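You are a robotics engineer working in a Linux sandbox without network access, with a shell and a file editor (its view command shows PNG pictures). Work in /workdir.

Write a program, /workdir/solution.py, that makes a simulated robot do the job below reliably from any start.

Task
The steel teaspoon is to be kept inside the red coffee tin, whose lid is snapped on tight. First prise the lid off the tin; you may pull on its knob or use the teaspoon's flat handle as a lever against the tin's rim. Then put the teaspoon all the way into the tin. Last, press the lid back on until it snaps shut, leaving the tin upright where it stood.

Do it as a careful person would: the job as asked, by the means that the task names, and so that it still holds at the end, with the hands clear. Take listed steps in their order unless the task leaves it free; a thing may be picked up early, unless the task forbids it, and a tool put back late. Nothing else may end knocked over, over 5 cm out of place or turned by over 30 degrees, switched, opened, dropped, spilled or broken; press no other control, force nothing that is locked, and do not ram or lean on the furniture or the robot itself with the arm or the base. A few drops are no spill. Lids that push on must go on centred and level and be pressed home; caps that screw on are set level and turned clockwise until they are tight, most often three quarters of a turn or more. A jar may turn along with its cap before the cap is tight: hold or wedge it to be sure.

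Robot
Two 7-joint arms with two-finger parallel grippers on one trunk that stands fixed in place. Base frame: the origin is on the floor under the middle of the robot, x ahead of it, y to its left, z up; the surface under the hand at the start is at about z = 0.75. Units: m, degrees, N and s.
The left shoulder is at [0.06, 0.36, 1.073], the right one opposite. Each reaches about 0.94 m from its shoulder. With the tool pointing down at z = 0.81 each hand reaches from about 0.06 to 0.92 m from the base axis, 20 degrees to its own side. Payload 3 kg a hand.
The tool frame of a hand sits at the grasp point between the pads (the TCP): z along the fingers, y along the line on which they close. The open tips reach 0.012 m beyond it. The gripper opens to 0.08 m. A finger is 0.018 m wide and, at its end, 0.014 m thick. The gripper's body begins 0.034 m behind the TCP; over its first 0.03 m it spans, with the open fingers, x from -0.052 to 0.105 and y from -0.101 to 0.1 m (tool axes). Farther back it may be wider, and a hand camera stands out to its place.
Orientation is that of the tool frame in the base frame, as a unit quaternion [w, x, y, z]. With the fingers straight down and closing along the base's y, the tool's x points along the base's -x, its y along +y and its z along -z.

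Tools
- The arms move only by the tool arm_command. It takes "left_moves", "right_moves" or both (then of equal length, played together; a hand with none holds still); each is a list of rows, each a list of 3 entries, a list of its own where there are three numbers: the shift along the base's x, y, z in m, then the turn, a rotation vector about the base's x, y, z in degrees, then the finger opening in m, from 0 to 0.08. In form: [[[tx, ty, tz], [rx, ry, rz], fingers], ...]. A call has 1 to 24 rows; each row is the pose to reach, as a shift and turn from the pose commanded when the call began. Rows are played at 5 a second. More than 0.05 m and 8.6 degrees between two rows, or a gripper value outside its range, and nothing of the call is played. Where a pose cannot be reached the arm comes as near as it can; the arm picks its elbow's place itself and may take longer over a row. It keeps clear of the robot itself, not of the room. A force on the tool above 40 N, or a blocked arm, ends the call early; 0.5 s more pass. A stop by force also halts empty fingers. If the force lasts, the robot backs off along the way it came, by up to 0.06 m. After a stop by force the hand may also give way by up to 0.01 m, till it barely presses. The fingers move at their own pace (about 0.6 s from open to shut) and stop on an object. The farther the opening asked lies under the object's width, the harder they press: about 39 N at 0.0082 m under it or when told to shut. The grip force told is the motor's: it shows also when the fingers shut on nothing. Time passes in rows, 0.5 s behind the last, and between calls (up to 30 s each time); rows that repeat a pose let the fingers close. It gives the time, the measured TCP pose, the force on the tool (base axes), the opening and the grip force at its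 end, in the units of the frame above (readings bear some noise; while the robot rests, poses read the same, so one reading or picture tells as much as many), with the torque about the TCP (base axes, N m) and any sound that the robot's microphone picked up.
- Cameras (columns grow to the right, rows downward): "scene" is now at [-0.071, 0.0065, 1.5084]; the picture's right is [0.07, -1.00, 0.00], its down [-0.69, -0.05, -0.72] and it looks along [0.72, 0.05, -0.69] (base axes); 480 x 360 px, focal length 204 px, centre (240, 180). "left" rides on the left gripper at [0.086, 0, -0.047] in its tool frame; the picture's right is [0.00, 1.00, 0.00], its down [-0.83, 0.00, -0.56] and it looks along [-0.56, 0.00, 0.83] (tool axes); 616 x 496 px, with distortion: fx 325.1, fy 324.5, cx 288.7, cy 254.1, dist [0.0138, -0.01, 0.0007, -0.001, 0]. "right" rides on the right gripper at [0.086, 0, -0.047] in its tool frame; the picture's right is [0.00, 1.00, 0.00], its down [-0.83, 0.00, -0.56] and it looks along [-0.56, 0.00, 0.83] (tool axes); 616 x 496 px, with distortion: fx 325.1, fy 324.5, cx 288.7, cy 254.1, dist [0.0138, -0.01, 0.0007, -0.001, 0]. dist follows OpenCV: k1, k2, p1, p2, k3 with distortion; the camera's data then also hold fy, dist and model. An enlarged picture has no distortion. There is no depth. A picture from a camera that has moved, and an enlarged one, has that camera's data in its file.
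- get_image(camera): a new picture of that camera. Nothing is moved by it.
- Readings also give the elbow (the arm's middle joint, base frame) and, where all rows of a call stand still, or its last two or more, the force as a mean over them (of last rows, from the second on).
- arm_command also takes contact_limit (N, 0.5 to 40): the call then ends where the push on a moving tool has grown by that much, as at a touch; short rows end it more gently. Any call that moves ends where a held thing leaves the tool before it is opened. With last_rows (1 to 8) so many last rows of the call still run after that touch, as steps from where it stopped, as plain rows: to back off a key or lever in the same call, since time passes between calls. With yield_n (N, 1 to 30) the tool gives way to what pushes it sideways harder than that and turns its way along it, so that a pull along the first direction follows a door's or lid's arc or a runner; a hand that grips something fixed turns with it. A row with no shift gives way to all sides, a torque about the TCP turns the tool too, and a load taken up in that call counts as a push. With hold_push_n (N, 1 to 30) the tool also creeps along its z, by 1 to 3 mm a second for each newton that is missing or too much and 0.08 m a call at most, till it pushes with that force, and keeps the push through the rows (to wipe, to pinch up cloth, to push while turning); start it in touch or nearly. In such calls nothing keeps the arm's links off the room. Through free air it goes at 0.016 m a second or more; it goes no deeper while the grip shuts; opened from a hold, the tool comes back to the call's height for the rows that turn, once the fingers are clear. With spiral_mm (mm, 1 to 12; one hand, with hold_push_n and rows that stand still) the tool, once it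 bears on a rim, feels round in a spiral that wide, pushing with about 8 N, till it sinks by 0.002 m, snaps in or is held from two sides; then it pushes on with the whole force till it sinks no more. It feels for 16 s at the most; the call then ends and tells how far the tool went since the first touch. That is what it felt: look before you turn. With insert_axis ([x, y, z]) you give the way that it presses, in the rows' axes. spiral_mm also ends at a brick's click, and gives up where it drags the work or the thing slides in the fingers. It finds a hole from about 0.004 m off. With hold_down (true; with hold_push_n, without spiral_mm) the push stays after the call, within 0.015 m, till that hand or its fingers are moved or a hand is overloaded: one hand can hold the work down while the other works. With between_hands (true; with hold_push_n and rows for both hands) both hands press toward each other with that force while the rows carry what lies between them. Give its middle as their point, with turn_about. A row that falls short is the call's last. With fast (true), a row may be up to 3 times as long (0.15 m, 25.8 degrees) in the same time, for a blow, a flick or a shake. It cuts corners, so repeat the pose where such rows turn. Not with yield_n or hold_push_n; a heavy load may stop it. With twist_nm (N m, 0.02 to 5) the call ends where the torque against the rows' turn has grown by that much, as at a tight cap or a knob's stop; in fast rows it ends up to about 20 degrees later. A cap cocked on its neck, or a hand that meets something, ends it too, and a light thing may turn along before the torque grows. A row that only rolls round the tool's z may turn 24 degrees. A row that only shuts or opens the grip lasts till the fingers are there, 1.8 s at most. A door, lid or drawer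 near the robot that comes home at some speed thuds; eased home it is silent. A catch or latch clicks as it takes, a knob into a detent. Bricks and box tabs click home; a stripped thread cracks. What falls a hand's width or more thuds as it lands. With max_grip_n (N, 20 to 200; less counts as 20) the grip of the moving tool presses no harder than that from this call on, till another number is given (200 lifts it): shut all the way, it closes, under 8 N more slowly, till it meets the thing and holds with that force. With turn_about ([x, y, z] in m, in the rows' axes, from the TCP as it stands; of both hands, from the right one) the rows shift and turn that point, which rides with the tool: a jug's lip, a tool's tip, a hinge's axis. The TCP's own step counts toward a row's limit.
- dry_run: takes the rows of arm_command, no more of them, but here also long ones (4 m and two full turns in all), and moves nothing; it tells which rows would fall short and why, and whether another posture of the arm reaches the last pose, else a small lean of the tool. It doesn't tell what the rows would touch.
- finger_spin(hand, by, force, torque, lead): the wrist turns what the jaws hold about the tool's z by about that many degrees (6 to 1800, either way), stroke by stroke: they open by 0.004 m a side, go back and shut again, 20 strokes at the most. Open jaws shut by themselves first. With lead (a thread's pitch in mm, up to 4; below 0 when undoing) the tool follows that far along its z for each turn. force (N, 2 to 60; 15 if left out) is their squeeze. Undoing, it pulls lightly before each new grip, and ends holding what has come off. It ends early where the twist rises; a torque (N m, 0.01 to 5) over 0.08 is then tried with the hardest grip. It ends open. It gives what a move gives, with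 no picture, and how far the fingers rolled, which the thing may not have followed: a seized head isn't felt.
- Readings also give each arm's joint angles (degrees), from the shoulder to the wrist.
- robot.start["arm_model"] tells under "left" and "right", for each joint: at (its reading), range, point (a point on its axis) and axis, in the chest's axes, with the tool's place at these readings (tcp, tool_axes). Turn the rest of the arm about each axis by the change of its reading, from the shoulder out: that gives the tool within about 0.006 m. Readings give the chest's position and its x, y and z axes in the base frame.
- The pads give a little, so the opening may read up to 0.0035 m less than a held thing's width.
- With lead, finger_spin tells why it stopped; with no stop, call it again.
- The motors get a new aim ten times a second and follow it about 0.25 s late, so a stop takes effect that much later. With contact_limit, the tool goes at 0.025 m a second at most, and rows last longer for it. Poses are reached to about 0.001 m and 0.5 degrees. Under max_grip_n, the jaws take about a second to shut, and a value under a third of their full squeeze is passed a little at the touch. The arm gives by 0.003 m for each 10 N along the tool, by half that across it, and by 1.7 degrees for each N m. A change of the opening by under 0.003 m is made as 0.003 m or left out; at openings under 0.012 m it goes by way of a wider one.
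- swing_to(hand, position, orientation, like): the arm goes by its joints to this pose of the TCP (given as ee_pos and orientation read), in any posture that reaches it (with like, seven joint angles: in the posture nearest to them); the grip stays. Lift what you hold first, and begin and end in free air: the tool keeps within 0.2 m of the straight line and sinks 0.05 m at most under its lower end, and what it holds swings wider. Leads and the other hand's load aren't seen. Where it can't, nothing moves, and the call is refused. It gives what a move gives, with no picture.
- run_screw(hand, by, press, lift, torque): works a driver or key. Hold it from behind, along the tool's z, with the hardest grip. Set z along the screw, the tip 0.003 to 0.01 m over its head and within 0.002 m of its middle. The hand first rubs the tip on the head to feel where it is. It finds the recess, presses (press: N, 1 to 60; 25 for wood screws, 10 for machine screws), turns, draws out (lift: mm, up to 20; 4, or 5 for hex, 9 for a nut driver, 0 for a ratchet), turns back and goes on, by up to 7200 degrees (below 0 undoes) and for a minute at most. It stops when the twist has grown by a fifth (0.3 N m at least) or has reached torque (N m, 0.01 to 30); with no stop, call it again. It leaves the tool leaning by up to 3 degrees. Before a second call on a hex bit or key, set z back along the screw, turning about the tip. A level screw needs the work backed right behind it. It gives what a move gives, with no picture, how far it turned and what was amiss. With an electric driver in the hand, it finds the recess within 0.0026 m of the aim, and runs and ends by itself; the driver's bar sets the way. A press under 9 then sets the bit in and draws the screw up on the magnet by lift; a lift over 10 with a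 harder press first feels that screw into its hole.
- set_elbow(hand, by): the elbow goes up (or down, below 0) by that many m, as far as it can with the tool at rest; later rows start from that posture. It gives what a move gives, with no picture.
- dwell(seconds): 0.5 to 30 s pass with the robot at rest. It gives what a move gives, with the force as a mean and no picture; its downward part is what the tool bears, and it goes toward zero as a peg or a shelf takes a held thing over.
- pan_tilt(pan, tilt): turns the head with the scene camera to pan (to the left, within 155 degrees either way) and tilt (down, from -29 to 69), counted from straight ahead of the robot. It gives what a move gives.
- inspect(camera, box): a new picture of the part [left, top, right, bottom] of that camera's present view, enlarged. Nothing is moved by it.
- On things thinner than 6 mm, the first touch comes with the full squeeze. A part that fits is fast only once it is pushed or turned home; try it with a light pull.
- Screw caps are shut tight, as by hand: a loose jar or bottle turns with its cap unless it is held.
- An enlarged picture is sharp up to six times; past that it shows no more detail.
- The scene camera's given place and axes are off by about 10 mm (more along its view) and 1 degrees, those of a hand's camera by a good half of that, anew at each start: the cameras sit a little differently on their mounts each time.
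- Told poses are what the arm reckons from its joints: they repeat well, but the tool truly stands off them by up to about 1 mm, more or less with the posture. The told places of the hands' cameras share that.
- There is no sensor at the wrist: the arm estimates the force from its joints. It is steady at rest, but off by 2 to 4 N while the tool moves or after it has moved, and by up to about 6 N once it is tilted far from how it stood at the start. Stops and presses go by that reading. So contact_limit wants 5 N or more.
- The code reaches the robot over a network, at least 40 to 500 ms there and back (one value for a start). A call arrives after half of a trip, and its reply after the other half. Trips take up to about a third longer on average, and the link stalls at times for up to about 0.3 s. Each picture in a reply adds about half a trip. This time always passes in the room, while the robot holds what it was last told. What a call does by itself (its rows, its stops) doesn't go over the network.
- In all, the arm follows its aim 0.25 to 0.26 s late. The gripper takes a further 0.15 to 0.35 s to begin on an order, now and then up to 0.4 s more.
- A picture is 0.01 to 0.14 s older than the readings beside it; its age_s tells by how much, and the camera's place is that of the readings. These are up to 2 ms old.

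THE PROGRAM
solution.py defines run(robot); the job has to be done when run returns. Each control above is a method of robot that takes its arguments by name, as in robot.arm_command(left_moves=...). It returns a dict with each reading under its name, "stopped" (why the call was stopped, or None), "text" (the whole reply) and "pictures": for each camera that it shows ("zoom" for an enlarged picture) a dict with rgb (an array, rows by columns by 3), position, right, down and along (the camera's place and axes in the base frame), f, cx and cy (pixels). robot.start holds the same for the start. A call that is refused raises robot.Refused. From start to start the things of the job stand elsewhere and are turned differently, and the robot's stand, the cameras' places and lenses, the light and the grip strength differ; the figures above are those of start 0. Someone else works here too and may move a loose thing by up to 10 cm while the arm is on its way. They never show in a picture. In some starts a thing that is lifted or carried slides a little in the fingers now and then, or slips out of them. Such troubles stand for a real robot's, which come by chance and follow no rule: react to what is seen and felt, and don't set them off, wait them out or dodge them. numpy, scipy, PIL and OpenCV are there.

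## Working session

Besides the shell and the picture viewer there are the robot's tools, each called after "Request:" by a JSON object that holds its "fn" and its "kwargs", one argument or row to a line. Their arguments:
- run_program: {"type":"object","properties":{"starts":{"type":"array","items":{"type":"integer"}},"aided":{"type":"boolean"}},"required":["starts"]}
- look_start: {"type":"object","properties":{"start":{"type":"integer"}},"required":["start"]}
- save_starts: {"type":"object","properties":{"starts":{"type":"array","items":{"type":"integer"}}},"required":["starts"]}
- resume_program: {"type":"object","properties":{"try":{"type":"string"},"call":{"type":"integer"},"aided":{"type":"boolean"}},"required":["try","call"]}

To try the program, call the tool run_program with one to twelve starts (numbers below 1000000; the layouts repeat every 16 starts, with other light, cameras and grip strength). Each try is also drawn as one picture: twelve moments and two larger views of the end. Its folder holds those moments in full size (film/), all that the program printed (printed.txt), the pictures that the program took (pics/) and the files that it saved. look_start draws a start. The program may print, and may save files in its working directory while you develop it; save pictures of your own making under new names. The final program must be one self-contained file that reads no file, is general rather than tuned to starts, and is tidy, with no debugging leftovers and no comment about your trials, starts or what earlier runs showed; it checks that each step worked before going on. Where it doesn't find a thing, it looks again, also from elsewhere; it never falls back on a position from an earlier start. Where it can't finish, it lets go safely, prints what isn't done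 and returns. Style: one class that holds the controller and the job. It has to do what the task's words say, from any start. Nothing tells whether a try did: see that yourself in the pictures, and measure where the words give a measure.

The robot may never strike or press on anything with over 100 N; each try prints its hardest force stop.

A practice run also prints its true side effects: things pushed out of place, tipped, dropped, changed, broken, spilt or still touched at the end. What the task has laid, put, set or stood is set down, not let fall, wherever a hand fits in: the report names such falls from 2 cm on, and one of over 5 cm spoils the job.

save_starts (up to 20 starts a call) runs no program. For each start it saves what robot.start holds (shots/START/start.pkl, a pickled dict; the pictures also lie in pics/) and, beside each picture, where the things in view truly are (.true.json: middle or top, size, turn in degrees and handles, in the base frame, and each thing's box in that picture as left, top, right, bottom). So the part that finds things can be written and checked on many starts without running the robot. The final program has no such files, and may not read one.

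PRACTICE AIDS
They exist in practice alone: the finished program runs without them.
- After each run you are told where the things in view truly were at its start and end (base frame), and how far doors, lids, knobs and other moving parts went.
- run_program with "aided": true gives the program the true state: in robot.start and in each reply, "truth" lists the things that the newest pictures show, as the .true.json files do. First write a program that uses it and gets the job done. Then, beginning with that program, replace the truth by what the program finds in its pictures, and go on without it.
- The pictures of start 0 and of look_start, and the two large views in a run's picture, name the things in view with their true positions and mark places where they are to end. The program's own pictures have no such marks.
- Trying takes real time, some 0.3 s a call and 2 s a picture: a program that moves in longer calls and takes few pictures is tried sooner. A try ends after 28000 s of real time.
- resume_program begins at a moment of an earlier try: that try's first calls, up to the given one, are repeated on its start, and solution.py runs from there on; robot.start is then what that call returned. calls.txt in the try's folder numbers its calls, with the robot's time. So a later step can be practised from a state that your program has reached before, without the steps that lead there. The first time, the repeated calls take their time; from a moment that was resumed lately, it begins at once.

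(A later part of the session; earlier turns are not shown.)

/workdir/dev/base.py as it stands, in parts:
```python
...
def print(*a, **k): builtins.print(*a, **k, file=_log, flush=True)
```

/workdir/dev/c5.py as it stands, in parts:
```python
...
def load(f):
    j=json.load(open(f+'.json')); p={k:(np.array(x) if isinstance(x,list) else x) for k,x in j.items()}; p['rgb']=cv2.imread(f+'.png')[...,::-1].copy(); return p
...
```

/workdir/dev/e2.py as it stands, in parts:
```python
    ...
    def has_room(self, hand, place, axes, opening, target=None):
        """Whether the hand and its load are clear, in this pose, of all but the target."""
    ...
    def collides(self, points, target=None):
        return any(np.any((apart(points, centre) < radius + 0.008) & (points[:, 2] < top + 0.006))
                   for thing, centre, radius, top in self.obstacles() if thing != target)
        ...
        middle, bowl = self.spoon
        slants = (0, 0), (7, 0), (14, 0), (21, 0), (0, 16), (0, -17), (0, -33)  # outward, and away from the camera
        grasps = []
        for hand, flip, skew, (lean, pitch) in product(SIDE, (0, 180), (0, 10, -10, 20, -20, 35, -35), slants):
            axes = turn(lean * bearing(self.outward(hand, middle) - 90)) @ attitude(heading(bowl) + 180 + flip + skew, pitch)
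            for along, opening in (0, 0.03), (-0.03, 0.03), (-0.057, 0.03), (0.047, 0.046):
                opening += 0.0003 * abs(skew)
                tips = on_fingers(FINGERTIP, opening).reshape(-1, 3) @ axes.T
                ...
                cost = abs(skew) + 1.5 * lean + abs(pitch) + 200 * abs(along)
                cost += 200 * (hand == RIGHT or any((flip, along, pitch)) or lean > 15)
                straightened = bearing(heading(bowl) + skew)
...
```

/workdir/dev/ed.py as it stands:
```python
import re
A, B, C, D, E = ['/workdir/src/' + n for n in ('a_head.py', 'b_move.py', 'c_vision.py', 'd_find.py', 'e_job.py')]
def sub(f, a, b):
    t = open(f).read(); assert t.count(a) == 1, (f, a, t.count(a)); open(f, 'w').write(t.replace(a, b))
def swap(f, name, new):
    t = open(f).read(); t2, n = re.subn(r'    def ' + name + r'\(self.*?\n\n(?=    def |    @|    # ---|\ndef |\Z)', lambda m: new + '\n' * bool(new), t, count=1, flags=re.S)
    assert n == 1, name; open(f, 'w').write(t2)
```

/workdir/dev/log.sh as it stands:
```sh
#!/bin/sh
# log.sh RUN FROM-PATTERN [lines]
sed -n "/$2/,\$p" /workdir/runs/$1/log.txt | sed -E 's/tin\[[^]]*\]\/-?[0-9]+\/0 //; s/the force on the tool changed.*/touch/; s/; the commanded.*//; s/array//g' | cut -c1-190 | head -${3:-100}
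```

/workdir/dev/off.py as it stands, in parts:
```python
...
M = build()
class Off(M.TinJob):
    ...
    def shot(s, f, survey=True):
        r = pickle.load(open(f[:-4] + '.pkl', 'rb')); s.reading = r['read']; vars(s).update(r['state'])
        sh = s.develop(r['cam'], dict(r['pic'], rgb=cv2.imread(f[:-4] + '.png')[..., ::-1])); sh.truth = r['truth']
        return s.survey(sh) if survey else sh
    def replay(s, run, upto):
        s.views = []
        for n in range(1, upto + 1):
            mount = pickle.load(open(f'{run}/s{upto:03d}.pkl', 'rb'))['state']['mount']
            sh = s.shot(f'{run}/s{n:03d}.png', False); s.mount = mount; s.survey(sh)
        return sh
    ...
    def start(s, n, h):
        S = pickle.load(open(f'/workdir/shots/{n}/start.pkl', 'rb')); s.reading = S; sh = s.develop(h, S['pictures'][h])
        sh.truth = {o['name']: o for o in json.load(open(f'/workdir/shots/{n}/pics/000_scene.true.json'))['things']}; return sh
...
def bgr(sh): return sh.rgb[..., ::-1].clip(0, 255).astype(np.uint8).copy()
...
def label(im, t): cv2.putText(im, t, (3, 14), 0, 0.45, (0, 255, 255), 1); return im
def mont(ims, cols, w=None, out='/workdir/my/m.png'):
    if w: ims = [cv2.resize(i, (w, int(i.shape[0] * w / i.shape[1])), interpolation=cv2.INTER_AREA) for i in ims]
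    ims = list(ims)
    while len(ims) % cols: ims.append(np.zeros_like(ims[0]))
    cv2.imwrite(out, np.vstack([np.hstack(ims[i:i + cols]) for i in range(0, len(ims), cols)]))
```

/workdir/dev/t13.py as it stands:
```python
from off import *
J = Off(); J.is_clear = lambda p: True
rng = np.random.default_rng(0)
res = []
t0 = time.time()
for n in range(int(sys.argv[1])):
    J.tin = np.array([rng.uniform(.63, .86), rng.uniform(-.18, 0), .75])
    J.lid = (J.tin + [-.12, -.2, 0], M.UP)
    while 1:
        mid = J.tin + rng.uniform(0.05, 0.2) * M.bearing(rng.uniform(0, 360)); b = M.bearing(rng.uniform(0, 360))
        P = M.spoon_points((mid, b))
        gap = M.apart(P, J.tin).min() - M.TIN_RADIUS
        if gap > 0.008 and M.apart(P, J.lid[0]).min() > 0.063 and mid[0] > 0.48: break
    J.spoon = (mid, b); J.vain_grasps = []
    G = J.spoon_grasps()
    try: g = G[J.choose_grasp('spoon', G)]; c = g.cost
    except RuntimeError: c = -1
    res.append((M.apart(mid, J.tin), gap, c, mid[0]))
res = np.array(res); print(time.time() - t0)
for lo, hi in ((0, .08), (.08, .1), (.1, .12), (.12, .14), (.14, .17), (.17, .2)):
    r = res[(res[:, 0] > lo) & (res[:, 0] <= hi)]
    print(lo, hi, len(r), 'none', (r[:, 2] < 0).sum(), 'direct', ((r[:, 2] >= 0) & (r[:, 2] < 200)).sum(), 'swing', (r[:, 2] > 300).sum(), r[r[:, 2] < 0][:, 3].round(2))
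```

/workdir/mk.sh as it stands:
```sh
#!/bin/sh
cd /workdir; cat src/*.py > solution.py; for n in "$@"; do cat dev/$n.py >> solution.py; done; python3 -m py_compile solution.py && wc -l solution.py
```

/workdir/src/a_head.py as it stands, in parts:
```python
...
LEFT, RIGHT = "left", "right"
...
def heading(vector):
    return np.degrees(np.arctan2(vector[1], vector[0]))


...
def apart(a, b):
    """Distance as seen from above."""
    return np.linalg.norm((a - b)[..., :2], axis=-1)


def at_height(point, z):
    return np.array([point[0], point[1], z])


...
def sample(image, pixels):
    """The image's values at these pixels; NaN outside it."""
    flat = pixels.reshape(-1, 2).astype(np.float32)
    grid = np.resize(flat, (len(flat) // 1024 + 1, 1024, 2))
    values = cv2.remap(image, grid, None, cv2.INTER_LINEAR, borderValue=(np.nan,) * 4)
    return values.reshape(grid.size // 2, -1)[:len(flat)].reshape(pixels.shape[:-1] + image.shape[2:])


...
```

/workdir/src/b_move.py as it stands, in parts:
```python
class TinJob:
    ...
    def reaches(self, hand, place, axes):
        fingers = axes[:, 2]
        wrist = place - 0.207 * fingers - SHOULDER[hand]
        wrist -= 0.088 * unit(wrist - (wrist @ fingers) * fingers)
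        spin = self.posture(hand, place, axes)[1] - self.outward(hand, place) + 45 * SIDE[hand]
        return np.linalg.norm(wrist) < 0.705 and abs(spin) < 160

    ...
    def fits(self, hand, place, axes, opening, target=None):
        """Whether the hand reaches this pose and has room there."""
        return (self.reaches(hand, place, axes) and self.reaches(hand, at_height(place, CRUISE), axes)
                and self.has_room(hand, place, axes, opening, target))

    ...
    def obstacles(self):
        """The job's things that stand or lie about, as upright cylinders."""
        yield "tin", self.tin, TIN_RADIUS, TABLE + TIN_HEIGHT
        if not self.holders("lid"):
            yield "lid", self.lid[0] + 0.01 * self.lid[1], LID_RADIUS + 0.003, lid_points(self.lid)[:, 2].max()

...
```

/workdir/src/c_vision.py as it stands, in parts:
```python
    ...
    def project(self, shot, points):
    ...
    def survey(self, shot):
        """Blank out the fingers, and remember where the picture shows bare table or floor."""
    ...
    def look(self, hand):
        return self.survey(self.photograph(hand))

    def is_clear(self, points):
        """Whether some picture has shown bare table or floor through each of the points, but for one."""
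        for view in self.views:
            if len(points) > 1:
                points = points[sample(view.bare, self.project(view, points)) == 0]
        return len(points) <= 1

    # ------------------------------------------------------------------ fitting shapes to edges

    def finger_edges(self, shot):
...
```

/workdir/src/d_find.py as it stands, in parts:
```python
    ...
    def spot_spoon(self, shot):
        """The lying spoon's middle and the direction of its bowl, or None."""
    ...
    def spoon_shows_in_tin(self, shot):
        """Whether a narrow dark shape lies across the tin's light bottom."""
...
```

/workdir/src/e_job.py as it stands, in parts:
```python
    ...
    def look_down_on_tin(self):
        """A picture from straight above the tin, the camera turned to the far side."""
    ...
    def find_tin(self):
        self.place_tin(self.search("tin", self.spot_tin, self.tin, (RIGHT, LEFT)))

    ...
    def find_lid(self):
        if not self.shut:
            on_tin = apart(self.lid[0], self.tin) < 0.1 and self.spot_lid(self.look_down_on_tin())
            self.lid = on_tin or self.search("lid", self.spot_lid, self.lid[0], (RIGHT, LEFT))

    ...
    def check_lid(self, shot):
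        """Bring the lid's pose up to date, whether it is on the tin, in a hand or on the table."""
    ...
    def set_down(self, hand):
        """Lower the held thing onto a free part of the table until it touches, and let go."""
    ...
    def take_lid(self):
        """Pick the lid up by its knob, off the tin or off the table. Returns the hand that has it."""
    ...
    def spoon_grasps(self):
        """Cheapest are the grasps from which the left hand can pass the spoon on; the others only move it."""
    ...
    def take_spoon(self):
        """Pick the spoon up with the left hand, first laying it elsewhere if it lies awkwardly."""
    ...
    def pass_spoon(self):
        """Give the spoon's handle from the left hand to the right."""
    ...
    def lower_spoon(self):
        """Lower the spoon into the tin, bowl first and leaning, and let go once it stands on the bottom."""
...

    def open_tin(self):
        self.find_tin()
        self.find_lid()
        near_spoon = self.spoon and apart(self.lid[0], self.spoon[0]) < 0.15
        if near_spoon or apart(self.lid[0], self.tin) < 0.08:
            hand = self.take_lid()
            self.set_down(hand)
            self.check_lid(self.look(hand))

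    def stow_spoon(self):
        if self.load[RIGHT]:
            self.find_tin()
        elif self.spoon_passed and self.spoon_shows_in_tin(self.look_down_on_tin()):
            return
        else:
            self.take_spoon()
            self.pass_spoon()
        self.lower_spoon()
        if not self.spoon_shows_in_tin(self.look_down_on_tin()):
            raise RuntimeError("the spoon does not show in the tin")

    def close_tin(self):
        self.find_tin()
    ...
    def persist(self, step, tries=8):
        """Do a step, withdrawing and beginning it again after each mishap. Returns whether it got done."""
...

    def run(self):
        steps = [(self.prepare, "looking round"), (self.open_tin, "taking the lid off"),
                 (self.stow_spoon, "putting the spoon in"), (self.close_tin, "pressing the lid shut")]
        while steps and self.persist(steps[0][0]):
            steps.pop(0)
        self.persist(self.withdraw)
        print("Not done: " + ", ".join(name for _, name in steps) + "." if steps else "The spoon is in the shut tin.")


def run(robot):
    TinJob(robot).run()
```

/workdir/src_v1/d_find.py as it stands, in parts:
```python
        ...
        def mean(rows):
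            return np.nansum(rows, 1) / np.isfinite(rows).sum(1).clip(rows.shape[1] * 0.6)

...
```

Request:
{"fn": "resume_program", "kwargs": {
  "try": "014_start30",
  "call": 52,
  "aided": true
}}

```text
start 30: the program ran to its end; ended at 177 s after 36 calls; force stops 0; side effects: none; picture: runs/016_start30/film.png
truly, at the start (base frame, m): red coffee tin middle [0.758, -0.005, 0.817], turned 66.0 degrees; teaspoon middle [0.698, 0.17, 0.757], turned 142.0 degrees; coffee tin lid middle [0.758, -0.005, 0.893], turned 66.0 degrees
truly, at the end (base frame, m): red coffee tin middle [0.758, -0.005, 0.817], turned 66.0 degrees; teaspoon middle [0.684, 0.056, 0.758], turned 32.0 degrees
Mishap: no hand gets at the spoon.
Mishap: no hand gets at the spoon.
Mishap: no hand gets at the spoon.
Mishap: no hand gets at the spoon.
Mishap: no hand gets at the spoon.
Mishap: no hand gets at the spoon.
Mishap: no hand gets at the spoon.
Mishap: no hand gets at the spoon.
Not done: putting the spoon in, pressing the lid shut.
t=176 calls=33 shots=15 cpu=8
```

```bash
cd /workdir && dev/log.sh 016_start30 . 40; cat > dev/t15.py <<'EOF'
from off import *
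J = Off(); run = '/workdir/runs/' + sys.argv[1]; sh = J.replay(run, int(sys.argv[2]))
J.views = []
for n in range(1, int(sys.argv[2]) + 1):
    mount = pickle.load(open(f'{run}/s{int(sys.argv[2]):03d}.pkl', 'rb'))['state']['mount']
    sh = J.shot(f'{run}/s{n:03d}.png', False); J.mount = mount; J.survey(sh); sp = J.spot_spoon(sh)
J.spoon = sp; print(J.tin, J.lid, J.spoon)
G = J.spoon_grasps()
from collections import Counter
C = Counter(); ok = []
for g in G:
    r = J.reaches(*g[:3]) and J.reaches(g.hand, M.at_height(g.place, M.CRUISE), g.axes)
    body = g.place + M.HAND @ g.axes.T
    C[(r, body[:, 2].min() > .758, not J.collides(body), J.is_clear(body[body[:, 2] < .86]))] += 1
    if r and body[:, 2].min() > .758 and not J.collides(body): ok.append(g)
for k, v in sorted(C.items()): print('reach, table, obstacles, clear', np.array(k) * 1, v)
for g in sorted(ok, key=lambda g: g.cost)[:10]:
    pts = g.place + M.HAND @ g.axes.T; pts = pts[pts[:, 2] < .86]
    for v in J.views: pts = pts[M.sample(v.bare, J.project(v, pts)) == 0] if len(pts) else pts
    print(g.hand, g.place, round(M.heading(g.axes[:, 0])), g.cost, len(pts), pts.mean(0) if len(pts) else '')
im = bgr(sh); im[sh.bare == 0] //= 2; cv2.imwrite('/workdir/my/m.png', im)
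EOF
cd dev; python3 t15.py 016_start30 8
```

```text
  . shot 1 left #0 [0.481  0.359  1.1223] oon[0.684, 0.056, 0.758]/32/176
  . shot 2 right #0 [ 0.48   -0.3599  1.1221] oon[0.684, 0.056, 0.758]/32/176
prepare t=106 #0
     . shot 3 left #1 [0.481  0.359  1.1223] oon[0.684, 0.056, 0.758]/32/176
     . shot 4 right #2 [ 0.48   -0.3599  1.1221] oon[0.684, 0.056, 0.758]/32/176
     . spoon 0.9146 [ 0.686   0.0519 33.     -1.    ]
open_tin t=106 #2
   search t=106 #2 tin
        . shot 5 right #4 [ 0.667  -0.0527  1.09  ] oon[0.684, 0.056, 0.758]/32/176 lid[0.58, -0.061, 0.772]/-159/180
   search t=112 #4 lid
        . shot 6 right #6 [ 0.5283 -0.0916  1.0901] oon[0.684, 0.056, 0.758]/32/176 lid[0.58, -0.061, 0.772]/-159/180
        . lid (([ 0.5953, -0.0431,  0.8025]), ([-0.0072,  0.9952,  0.0972])) 0.285
        . shot 7 right #8 [ 0.6927 -0.1114  1.0903] oon[0.684, 0.056, 0.758]/32/176 lid[0.58, -0.061, 0.772]/-159/180
        . lid (([ 0.5799, -0.0618,  0.7873]), ([-0.0616,  0.0241, -0.9978])) 0.9059
stow_spoon t=117 #8
   take_spoon t=117 #8
      search t=117 #8 spoon
           . shot 8 left #11 [0.6309 0.0809 1.0903] oon[0.684, 0.056, 0.758]/32/176 lid[0.58, -0.061, 0.772]/-159/180
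           . spoon 0.9156 [ 0.6845  0.0537 32.     -1.    ]
      approach t=124 #11 spoon
           . !!! no hand gets at the spoon ('left', ([0.6309, 0.0809, 1.0903]), 0.0601) ('right', ([ 0.4797, -0.3602,  1.1223]), 0.0403)
withdraw t=124 #11
stow_spoon t=129 #12
   take_spoon t=129 #12
      search t=129 #12 spoon
           . shot 9 left #14 [0.6304 0.0801 1.09  ] oon[0.684, 0.056, 0.758]/32/176 lid[0.58, -0.061, 0.772]/-159/180
           . spoon 0.9156 [ 0.6845  0.0537 32.     -1.    ]
      approach t=131 #14 spoon
           . !!! no hand gets at the spoon ('left', ([0.6304, 0.0801, 1.09  ]), 0.0601) ('right', ([ 0.4794, -0.3602,  1.1226]), 0.0403)
withdraw t=131 #14
stow_spoon t=136 #15
   take_spoon t=136 #15
      search t=136 #15 spoon
           . shot 10 left #17 [0.63   0.0818 1.0902] oon[0.684, 0.056, 0.758]/32/176 lid[0.58, -0.061, 0.772]/-159/180
           . spoon 0.9114 [ 0.6846  0.0536 32.     -1.    ]
      approach t=139 #17 spoon
           . !!! no hand gets at the spoon ('left', ([0.63  , 0.0818, 1.0902]), 0.0601) ('right', ([ 0.4798, -0.3605,  1.1223]), 0.0403)
withdraw t=139 #17
stow_spoon t=143 #18
   take_spoon t=143 #18
[ 0.7569 -0.0082  0.75  ] (array([ 0.5799, -0.0618,  0.7873]), array([-0.0616,  0.0241, -0.9978])) (array([0.6845, 0.0537, 0.75  ]), array([0.848 , 0.5299, 0.    ]))
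reach, table, obstacles, clear [0 1 0 0] 110
reach, table, obstacles, clear [1 0 0 0] 7
reach, table, obstacles, clear [1 1 0 0] 659
reach, table, obstacles, clear [1 1 0 1] 6
reach, table, obstacles, clear [1 1 1 0] 2
left [0.658  0.0384 0.7661] 178 362.0 3 [ 0.6122 -0.0526  0.8065]
left [0.6575 0.0386 0.7679] 178 372.5 3 [ 0.6072 -0.0502  0.8078]
```

```bash
cd /workdir/dev && cat > e3.py <<'EOF'
from ed import *
swap(C, 'is_clear', '''    def is_clear(self, points):
        """Whether no unknown thing is at these points: some picture has shown bare table through all but one."""
        for _, centre, radius, _ in self.obstacles():
            points = points[apart(points, centre) > radius + 0.025]
        for view in self.views:
            if len(points) > 1:
                points = points[sample(view.bare, self.project(view, points)) == 0]
        return len(points) <= 1
''')
sub(E, '(0, 10, -10, 20, -20, 35, -35), slants)', 'skews, slants)')
sub(E, '''        slants = (0, 0), (7, 0)''', '''        skews = 0, 10, -10, 20, -20, 35, -35, 55, -55
        slants = (0, 0), (7, 0)''')
sub(E, 'opening += 0.0003 * abs(skew)', 'opening += 0.0005 * abs(skew)')
sub(E, 'any((flip, along, pitch)) or lean > 15)', 'any((flip, along, pitch)) or lean > 15 or abs(skew) > 40)')
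EOF
python3 e3.py; python3 t15.py 016_start30 8; python3 t13.py 200; cd ..; ./mk.sh wrap resume
```

```text
[ 0.7569 -0.0082  0.75  ] (array([ 0.5799, -0.0618,  0.7873]), array([-0.0616,  0.0241, -0.9978])) (array([0.6845, 0.0537, 0.75  ]), array([0.848 , 0.5299, 0.    ]))
reach, table, obstacles, clear [0 1 0 1] 173
reach, table, obstacles, clear [1 0 0 1] 11
reach, table, obstacles, clear [1 1 0 1] 822
reach, table, obstacles, clear [1 1 1 1] 2
left [0.658  0.0384 0.7664] 178 362.0 3 [ 0.6122 -0.0526  0.8069]
left [0.6575 0.0386 0.7683] 178 372.5 3 [ 0.6072 -0.0502  0.8083]
52.730998277664185
0 0.08 13 none 10 direct 0 swing 3 [0.76 0.82 0.82 0.82 0.7  0.74 0.83 0.75 0.72 0.79]
0.08 0.1 15 none 6 direct 0 swing 3 [0.62 0.83 0.56 0.81 0.76 0.81]
0.1 0.12 25 none 5 direct 2 swing 0 [0.89 0.89 0.93 0.86 0.91]
0.12 0.14 40 none 6 direct 9 swing 1 [0.9  0.93 0.87 0.91 0.89 0.91]
0.14 0.17 66 none 13 direct 34 swing 1 [0.8  0.94 0.96 0.92 0.98 0.88 0.91 0.89 0.97 0.95 0.9  0.85 0.96]
0.17 0.2 41 none 10 direct 19 swing 0 [0.94 0.99 1.02 0.88 1.01 1.   1.04 0.87 0.97 0.98]
1198 solution.py
```

Request:
{"fn": "resume_program", "kwargs": {
  "try": "014_start30",
  "call": 52,
  "aided": true
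}}

```text
start 30: the program ran to its end; ended at 181 s after 36 calls; force stops 0; side effects: none; picture: runs/017_start30/film.png
truly, at the start (base frame, m): red coffee tin middle [0.758, -0.005, 0.817], turned 66.0 degrees; teaspoon middle [0.698, 0.17, 0.757], turned 142.0 degrees; coffee tin lid middle [0.758, -0.005, 0.893], turned 66.0 degrees
truly, at the end (base frame, m): red coffee tin middle [0.758, -0.005, 0.817], turned 66.0 degrees; teaspoon middle [0.684, 0.056, 0.758], turned 32.0 degrees
Mishap: no hand gets at the spoon.
Mishap: no hand gets at the spoon.
Mishap: no hand gets at the spoon.
Mishap: no hand gets at the spoon.
Mishap: no hand gets at the spoon.
Mishap: no hand gets at the spoon.
Mishap: no hand gets at the spoon.
Mishap: no hand gets at the spoon.
Not done: putting the spoon in, pressing the lid shut.
t=181 calls=33 shots=15 cpu=9
```

```bash
cd /workdir && dev/log.sh 017_start30 . 22; cd dev; cat >> t15.py <<'EOF'
for g in ok: print(J.fits(*g[:4], 'spoon'), J.has_room(*g[:4], 'spoon'))
EOF
python3 t15.py 017_start30 8
```

```text
  . shot 1 left #0 [0.481  0.359  1.1223] oon[0.684, 0.056, 0.758]/32/176
  . shot 2 right #0 [ 0.48   -0.3599  1.1221] oon[0.684, 0.056, 0.758]/32/176
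prepare t=106 #0
     . shot 3 left #1 [0.481  0.359  1.1223] oon[0.684, 0.056, 0.758]/32/176
     . shot 4 right #2 [ 0.48   -0.3599  1.1221] oon[0.684, 0.056, 0.758]/32/176
     . spoon 0.9143 [ 0.686   0.0521 33.5    -1.    ]
open_tin t=106 #2
   search t=106 #2 tin
        . shot 5 right #4 [ 0.6669 -0.0534  1.0907] oon[0.684, 0.056, 0.758]/32/176 lid[0.58, -0.061, 0.772]/-159/180
   search t=112 #4 lid
        . shot 6 right #6 [ 0.5278 -0.0908  1.0889] oon[0.684, 0.056, 0.758]/32/176 lid[0.58, -0.061, 0.772]/-159/180
        . lid (([ 0.5946, -0.0577,  0.7996]), ([0.448 , 0.884 , 0.1336])) 0.3101
        . shot 7 right #8 [ 0.6929 -0.1117  1.091 ] oon[0.684, 0.056, 0.758]/32/176 lid[0.58, -0.061, 0.772]/-159/180
        . lid (([ 0.5823, -0.0657,  0.7867]), ([-0.2282,  0.4046, -0.8856])) 0.9205
stow_spoon t=117 #8
   take_spoon t=117 #8
      search t=117 #8 spoon
           . shot 8 left #11 [0.6318 0.0805 1.0913] oon[0.684, 0.056, 0.758]/32/176 lid[0.58, -0.061, 0.772]/-159/180
           . spoon 0.9056 [ 0.6841  0.0546 31.5    -1.    ]
      approach t=124 #11 spoon
           . !!! no hand gets at the spoon ('left', ([0.6318, 0.0805, 1.0913]), 0.0601) ('right', ([ 0.4806, -0.3597,  1.1222]), 0.0403)
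withdraw t=124 #11
[ 0.7569 -0.0081  0.75  ] (array([ 0.5823, -0.0657,  0.7867]), array([-0.2282,  0.4046, -0.8856])) (array([0.6841, 0.0546, 0.75  ]), array([0.8526, 0.5225, 0.    ]))
reach, table, obstacles, clear [0 1 0 1] 166
reach, table, obstacles, clear [1 0 0 1] 11
reach, table, obstacles, clear [1 1 0 1] 831
```

```bash
cd /workdir/dev && cat > e4.py <<'EOF'
from ed import *
swap(E, 'open_tin', '''    def open_tin(self):
        """See to it that the lid lies clear of the tin's mouth and of the spoon."""
        self.find_tin()
        self.find_lid()
        near_spoon = self.spoon and apart(self.lid[0], self.spoon[0]) < 0.17
        if near_spoon or apart(self.lid[0], self.tin) < 0.08:
            hand = self.take_lid()
            self.set_down(hand)
            self.check_lid(self.look(hand))
''')
swap(E, 'stow_spoon', '''    def stow_spoon(self):
        if self.load[RIGHT]:
            self.find_tin()
        else:
            self.open_tin()
            if self.spoon_passed and self.spoon_shows_in_tin(self.look_down_on_tin()):
                return
            self.take_spoon()
            self.pass_spoon()
        self.lower_spoon()
        if not self.spoon_shows_in_tin(self.look_down_on_tin()):
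            raise RuntimeError("the spoon does not show in the tin")
''')
swap(E, 'run', '''    def run(self):
        stowed = self.persist(self.prepare) and self.persist(self.stow_spoon)
        closed = stowed and self.persist(self.close_tin)
        self.persist(self.withdraw)
        if closed:
            print("The spoon is in the shut tin.")
        elif stowed:
            print("Not done: the spoon is in the tin, but the lid is not pressed shut.")
        else:
            print(f"Not done: the spoon is not in the tin, and the lid is {'on' if self.shut else 'off'}.")

''')
sub(E, 'tries=8', 'tries=10')
EOF
python3 e4.py; tail -22 ../src/e_job.py; cd ..; ./mk.sh wrap resume
```

```text
                    self.withdraw(keep_spoon=True)
                step()
                return True
            except RuntimeError as trouble:
                print(f"Mishap: {trouble}.")
        return False

    def run(self):
        stowed = self.persist(self.prepare) and self.persist(self.stow_spoon)
        closed = stowed and self.persist(self.close_tin)
        self.persist(self.withdraw)
        if closed:
            print("The spoon is in the shut tin.")
        elif stowed:
            print("Not done: the spoon is in the tin, but the lid is not pressed shut.")
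        else:
            print(f"Not done: the spoon is not in the tin, and the lid is {'on' if self.shut else 'off'}.")



def run(robot):
    TinJob(robot).run()
1204 solution.py
```

Request:
{"fn": "resume_program", "kwargs": {
  "try": "014_start30",
  "call": 52,
  "aided": true
}}

```text
start 30: the program ran to its end; ended at 199 s after 56 calls; force stops 0; side effects: coffee tin/cap is still touched; picture: runs/018_start30/film.png
truly, at the start (base frame, m): red coffee tin middle [0.758, -0.005, 0.817], turned 66.0 degrees; teaspoon middle [0.698, 0.17, 0.757], turned 142.0 degrees; coffee tin lid middle [0.758, -0.005, 0.893], turned 66.0 degrees
truly, at the end (base frame, m): red coffee tin middle [0.758, -0.005, 0.817], turned 66.0 degrees; teaspoon middle [0.684, 0.056, 0.758], turned 32.0 degrees; coffee tin lid middle [0.634, -0.143, 0.884], turned 38.0 degrees
Mishap: the left hand fell short of its pose.
Mishap: the left hand fell short of its pose.
Mishap: the left hand fell short of its pose.
Mishap: the left hand fell short of its pose.
Mishap: the left hand fell short of its pose.
Mishap: the left hand fell short of its pose.
Mishap: the left hand fell short of its pose.
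Mishap: the left hand fell short of its pose.
Mishap: the left hand fell short of its pose.
Mishap: the left hand fell short of its pose.
Mishap: the left hand fell short of its pose.
Mishap: the left hand fell short of its pose.
Mishap: the left hand fell short of its pose.
Mishap: the left hand fell short of its pose.
Mishap: the left hand fell short of its pose.
Mishap: the left hand fell short of its pose.
Mishap: the left hand fell short of its pose.
Mishap: the left hand fell short of its pose.
Mishap: the left hand fell short of its pose.
Mishap: the left hand fell short of its pose.
Not done: the spoon is not in the tin, and the lid is off.
t=199 calls=53 shots=12 cpu=4
```

```bash
cd /workdir && dev/log.sh 018_start30 . 60
```

```text
  . shot 1 left #0 [0.481  0.359  1.1223] oon[0.684, 0.056, 0.758]/32/176
  . shot 2 right #0 [ 0.48   -0.3599  1.1221] oon[0.684, 0.056, 0.758]/32/176
prepare t=106 #0
     . shot 3 left #1 [0.481  0.359  1.1223] oon[0.684, 0.056, 0.758]/32/176
     . shot 4 right #2 [ 0.48   -0.3599  1.1221] oon[0.684, 0.056, 0.758]/32/176
     . spoon 0.9144 [ 0.6865  0.0522 33.     -1.    ]
stow_spoon t=106 #2
   open_tin t=106 #2
      search t=106 #2 tin
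           . shot 5 right #4 [ 0.6673 -0.0529  1.0898] oon[0.684, 0.056, 0.758]/32/176 lid[0.58, -0.061, 0.772]/-159/180
      search t=112 #4 lid
           . shot 6 right #6 [ 0.5278 -0.092   1.0903] oon[0.684, 0.056, 0.758]/32/176 lid[0.58, -0.061, 0.772]/-159/180
           . lid (([ 0.5971, -0.0242,  0.8025]), ([-0.0134, -0.9965, -0.0825])) 0.2779
           . shot 7 right #8 [ 0.6925 -0.111   1.0899] oon[0.684, 0.056, 0.758]/32/176 lid[0.58, -0.061, 0.772]/-159/180
           . lid (([ 0.5778, -0.0644,  0.7846]), ([ 0.2598,  0.3563, -0.8976])) 0.9066
      take_lid t=117 #8
         turn_lid_over t=117 #8
            approach t=117 #8 lid
                 . shot 8 right #11 [ 0.5435 -0.0418  0.8656] oon[0.684, 0.056, 0.758]/32/176 lid[0.58, -0.061, 0.772]/-159/180
                 . lid (([ 0.5805, -0.0622,  0.792 ]), ([-0.0282, -0.0101, -0.9996])) 0.942
                 . shot 9 right #15 [ 0.5461 -0.0235  0.8671] oon[0.684, 0.056, 0.758]/32/176 lid[0.58, -0.061, 0.772]/-159/180
                 . lid (([ 0.5805, -0.0618,  0.7906]), ([-0.0119,  0.0068, -0.9999])) 0.9034
                 . shot 10 right #18 [ 0.543  -0.0235  0.791 ] oon[0.684, 0.056, 0.758]/32/176 lid[0.58, -0.061, 0.772]/-159/180
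                 . lid (([ 0.5806, -0.0609,  0.7925]), ([-0.0147, -0.0239, -0.9996])) 0.8916
            grip t=133 #18 right lid 0.0006 0.01
              . width 0.0015
            approach t=143 #21 lid
                 . shot 11 left #24 [0.5601 0.1154 1.0234] oon[0.684, 0.056, 0.758]/32/176 lid[0.562, 0.021, 1.045]/-153/102
                 . held lid [ 0.5605 -0.0016  1.0531] [-0.011   0.9765 -0.2151] 0.8442
                 . shot 12 left #27 [0.5606 0.0408 1.0436] oon[0.684, 0.056, 0.758]/32/176 lid[0.562, 0.021, 1.045]/-153/102
                 . held lid [ 0.561  -0.0022  1.0527] [-0.0061  0.9783 -0.2072] 0.7112
            grip t=154 #27 left lid 0.014 0.026
              . width 0.0193
            set_down t=162 #30 left
                 . #33 left hand out of reach, approached as far as the arm can: row 18 (row 18: joint 1 at its end (1 is at the shoulder); short by 0.025 m and 6.0 degrees)
                 . #34 left hand out of reach, approached as far as the arm can: row 1 (row 1: joint 1 at its end (1 is at the shoulder); short by 0.012 m and 6.0 degrees)
                 . !!! the left hand fell short of its pose ('left', ([ 0.6337, -0.134 ,  0.9011]), 0.0193) ('right', ([ 0.4799, -0.3599,  1.1234]), 0.0405)
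withdraw t=174 #34
   set_down t=174 #34 left
        . #35 left hand out of reach, approached as far as the arm can: row 2 (row 2: joint 1 at its end (1 is at the shoulder); short by 0.01 m and 6.0 degrees)
        . !!! the left hand fell short of its pose ('left', ([ 0.6337, -0.1339,  0.901 ]), 0.0193) ('right', ([ 0.4799, -0.3599,  1.1234]), 0.0405)
withdraw t=175 #35
   set_down t=175 #35 left
        . #36 left hand out of reach, approached as far as the arm can: row 2 (row 2: joint 1 at its end (1 is at the shoulder); short by 0.01 m and 6.0 degrees)
        . !!! the left hand fell short of its pose ('left', ([ 0.6337, -0.1339,  0.9011]), 0.0193) ('right', ([ 0.4799, -0.3599,  1.1234]), 0.0405)
withdraw t=176 #36
   set_down t=176 #36 left
        . #37 left hand out of reach, approached as far as the arm can: row 2 (row 2: joint 1 at its end (1 is at the shoulder); short by 0.01 m and 6.0 degrees)
        . !!! the left hand fell short of its pose ('left', ([ 0.6338, -0.1339,  0.9011]), 0.0193) ('right', ([ 0.4799, -0.3599,  1.1234]), 0.0405)
withdraw t=178 #37
   set_down t=178 #37 left
        . #38 left hand out of reach, approached as far as the arm can: row 2 (row 2: joint 1 at its end (1 is at the shoulder); short by 0.01 m and 6.0 degrees)
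        . !!! the left hand fell short of its pose ('left', ([ 0.6337, -0.134 ,  0.9011]), 0.0193) ('right', ([ 0.4799, -0.3599,  1.1234]), 0.0405)
withdraw t=179 #38
   set_down t=179 #38 left
        . #39 left hand out of reach, approached as far as the arm can: row 2 (row 2: joint 1 at its end (1 is at the shoulder); short by 0.01 m and 6.0 degrees)
        . !!! the left hand fell short of its pose ('left', ([ 0.6338, -0.1339,  0.901 ]), 0.0193) ('right', ([ 0.4799, -0.3599,  1.1234]), 0.0405)
withdraw t=180 #39
   set_down t=180 #39 left
        . #40 left hand out of reach, approached as far as the arm can: row 2 (row 2: joint 1 at its end (1 is at the shoulder); short by 0.01 m and 6.0 degrees)
```

View /workdir/runs/018_start30/film.png

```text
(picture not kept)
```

```bash
cd /workdir && sed -n '84,92p' runs/018_start30/calls.txt | cut -c1-120; cat > solution.py <<'EOF'
def run(robot):
    r = robot.dwell(seconds=0.5)
    def show(r): print(r['left_ee_pos'], r['left_joint angles'], r['left_elbow'], r['stopped'])
    show(r); print(r['text'])
    for by in (0.1, 0.1, 0.2):
        r = robot.set_elbow(hand='left', by=by); show(r); print(r['text'][:300])
EOF
python3 -c "
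import pickle
S=pickle.load(open('shots/0/start.pkl','rb'))
m=S['arm_model']['left']
for j in (m['joints'] if 'joints' in m else m): print(j)
"
```

```text
84 159.9 s arm_command
85 161.8 s arm_command
86 166.7 s arm_command
87 168.0 s arm_command
88 172.8 s arm_command
89 173.9 s arm_command
90 175.2 s arm_command
91 176.5 s arm_command
92 177.9 s arm_command
at
range
point
axis
slides
tcp
tool_axes
```

Request:
{"fn": "resume_program", "kwargs": {
  "try": "018_start30",
  "call": 89,
  "aided": true
}}

```text
start 30: the program ran to its end; ended at 179 s after 4 calls; force stops 0; side effects: coffee tin/cap is still touched; picture: runs/019_start30/film.png
truly, at the start (base frame, m): red coffee tin middle [0.758, -0.005, 0.817], turned 66.0 degrees; teaspoon middle [0.698, 0.17, 0.757], turned 142.0 degrees; coffee tin lid middle [0.758, -0.005, 0.893], turned 66.0 degrees
truly, at the end (base frame, m): red coffee tin middle [0.758, -0.005, 0.817], turned 66.0 degrees; teaspoon middle [0.684, 0.056, 0.758], turned 32.0 degrees; coffee tin lid middle [0.634, -0.143, 0.884], turned 38.0 degrees
[0.6338, -0.1339, 0.9012] [163.7, -92.6, -90.6, 91.9, -104.9, 65.3, -76.5] [0.386, 0.3691, 1.0578] None
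clock: 175.2
left_ee_pos: [0.6338, -0.1339, 0.9012]
left_orientation: [0.208, 0.949, 0.211, 0.106]
left_contact_force: [0.5, 1.6, 0.2]
left_mean force: [0.55, 1.61, 0.22]
left_moment: [-0.14, 0.2, -0.25]
left_grip_width: 0.0193
left_grip_force: 39.1
left_joint angles: [163.7, -92.6, -90.6, 91.9, -104.9, 65.3, -76.5]
left_elbow: [0.386, 0.3691, 1.0578]
right_ee_pos: [0.4798, -0.3599, 1.1233]
right_orientation: [-0.002, -0.001, 1.0, -0.001]
right_contact_force: [1.1, -1.3, 0.5]
right_mean force: [0.86, -1.32, 0.63]
right_moment: [0.09, 0.0, 0.16]
right_grip_width: 0.0405
right_grip_force: 0.0
right_joint angles: [-133.6, 32.6, 140.5, 135.0, -21.1, 72.6, 18.1]
right_elbow: [0.018, -0.4811, 1.3739]
chest position: [-0.0, -0.0, 1.0729]
chest axes: [[1.0, 0.0, 0.0], [0.0, 1.0, 0.0], [0.0, 0.0, 1.0]]
head pan, tilt: [-2.2, 42.9]
[0.6339, -0.1339, 0.9012] [163.7, -92.6, -90.6, 91.9, -104.9, 65.3, -76.5] [0.386, 0.3691, 1.0578] None
clock: 176.4
left_ee_pos: [0.6339, -0.1339, 0.9012]
left_orientation: [0.208, 0.949, 0.211, 0.106]
left_contact_force: [0.6, 1.6, 0.2]
left_moment: [-0.12, 0.2, -0.25]
left_grip_width: 0.0193
left_grip_force: 39.2
left_joint angles: [163.7, -92.6, -90.6, 91.9, -104.9, 65.3, -76.5]
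left_elbow: [0.386
[0.6339, -0.1339, 0.9012] [163.7, -92.6, -90.6, 91.9, -104.9, 65.3, -76.5] [0.386, 0.3691, 1.0578] None
clock: 177.6
left_ee_pos: [0.6339, -0.1339, 0.9012]
left_orientation: [0.208, 0.949, 0.211, 0.106]
left_contact_force: [0.5, 1.6, 0.1]
left_moment: [-0.13, 0.19, -0.25]
left_grip_width: 0.0193
left_grip_force: 39.0
left_joint angles: [163.7, -92.6, -90.6, 91.9, -104.9, 65.3, -76.5]
left_elbow: [0.38
[0.6339, -0.1339, 0.9013] [163.7, -92.6, -90.6, 91.9, -104.9, 65.3, -76.5] [0.386, 0.3691, 1.0578] None
clock: 178.8
left_ee_pos: [0.6339, -0.1339, 0.9013]
left_orientation: [0.208, 0.949, 0.211, 0.106]
left_contact_force: [0.6, 1.6, 0.2]
left_moment: [-0.13, 0.21, -0.26]
left_grip_width: 0.0193
left_grip_force: 39.1
left_joint angles: [163.7, -92.6, -90.6, 91.9, -104.9, 65.3, -76.5]
left_elbow: [0.38
```

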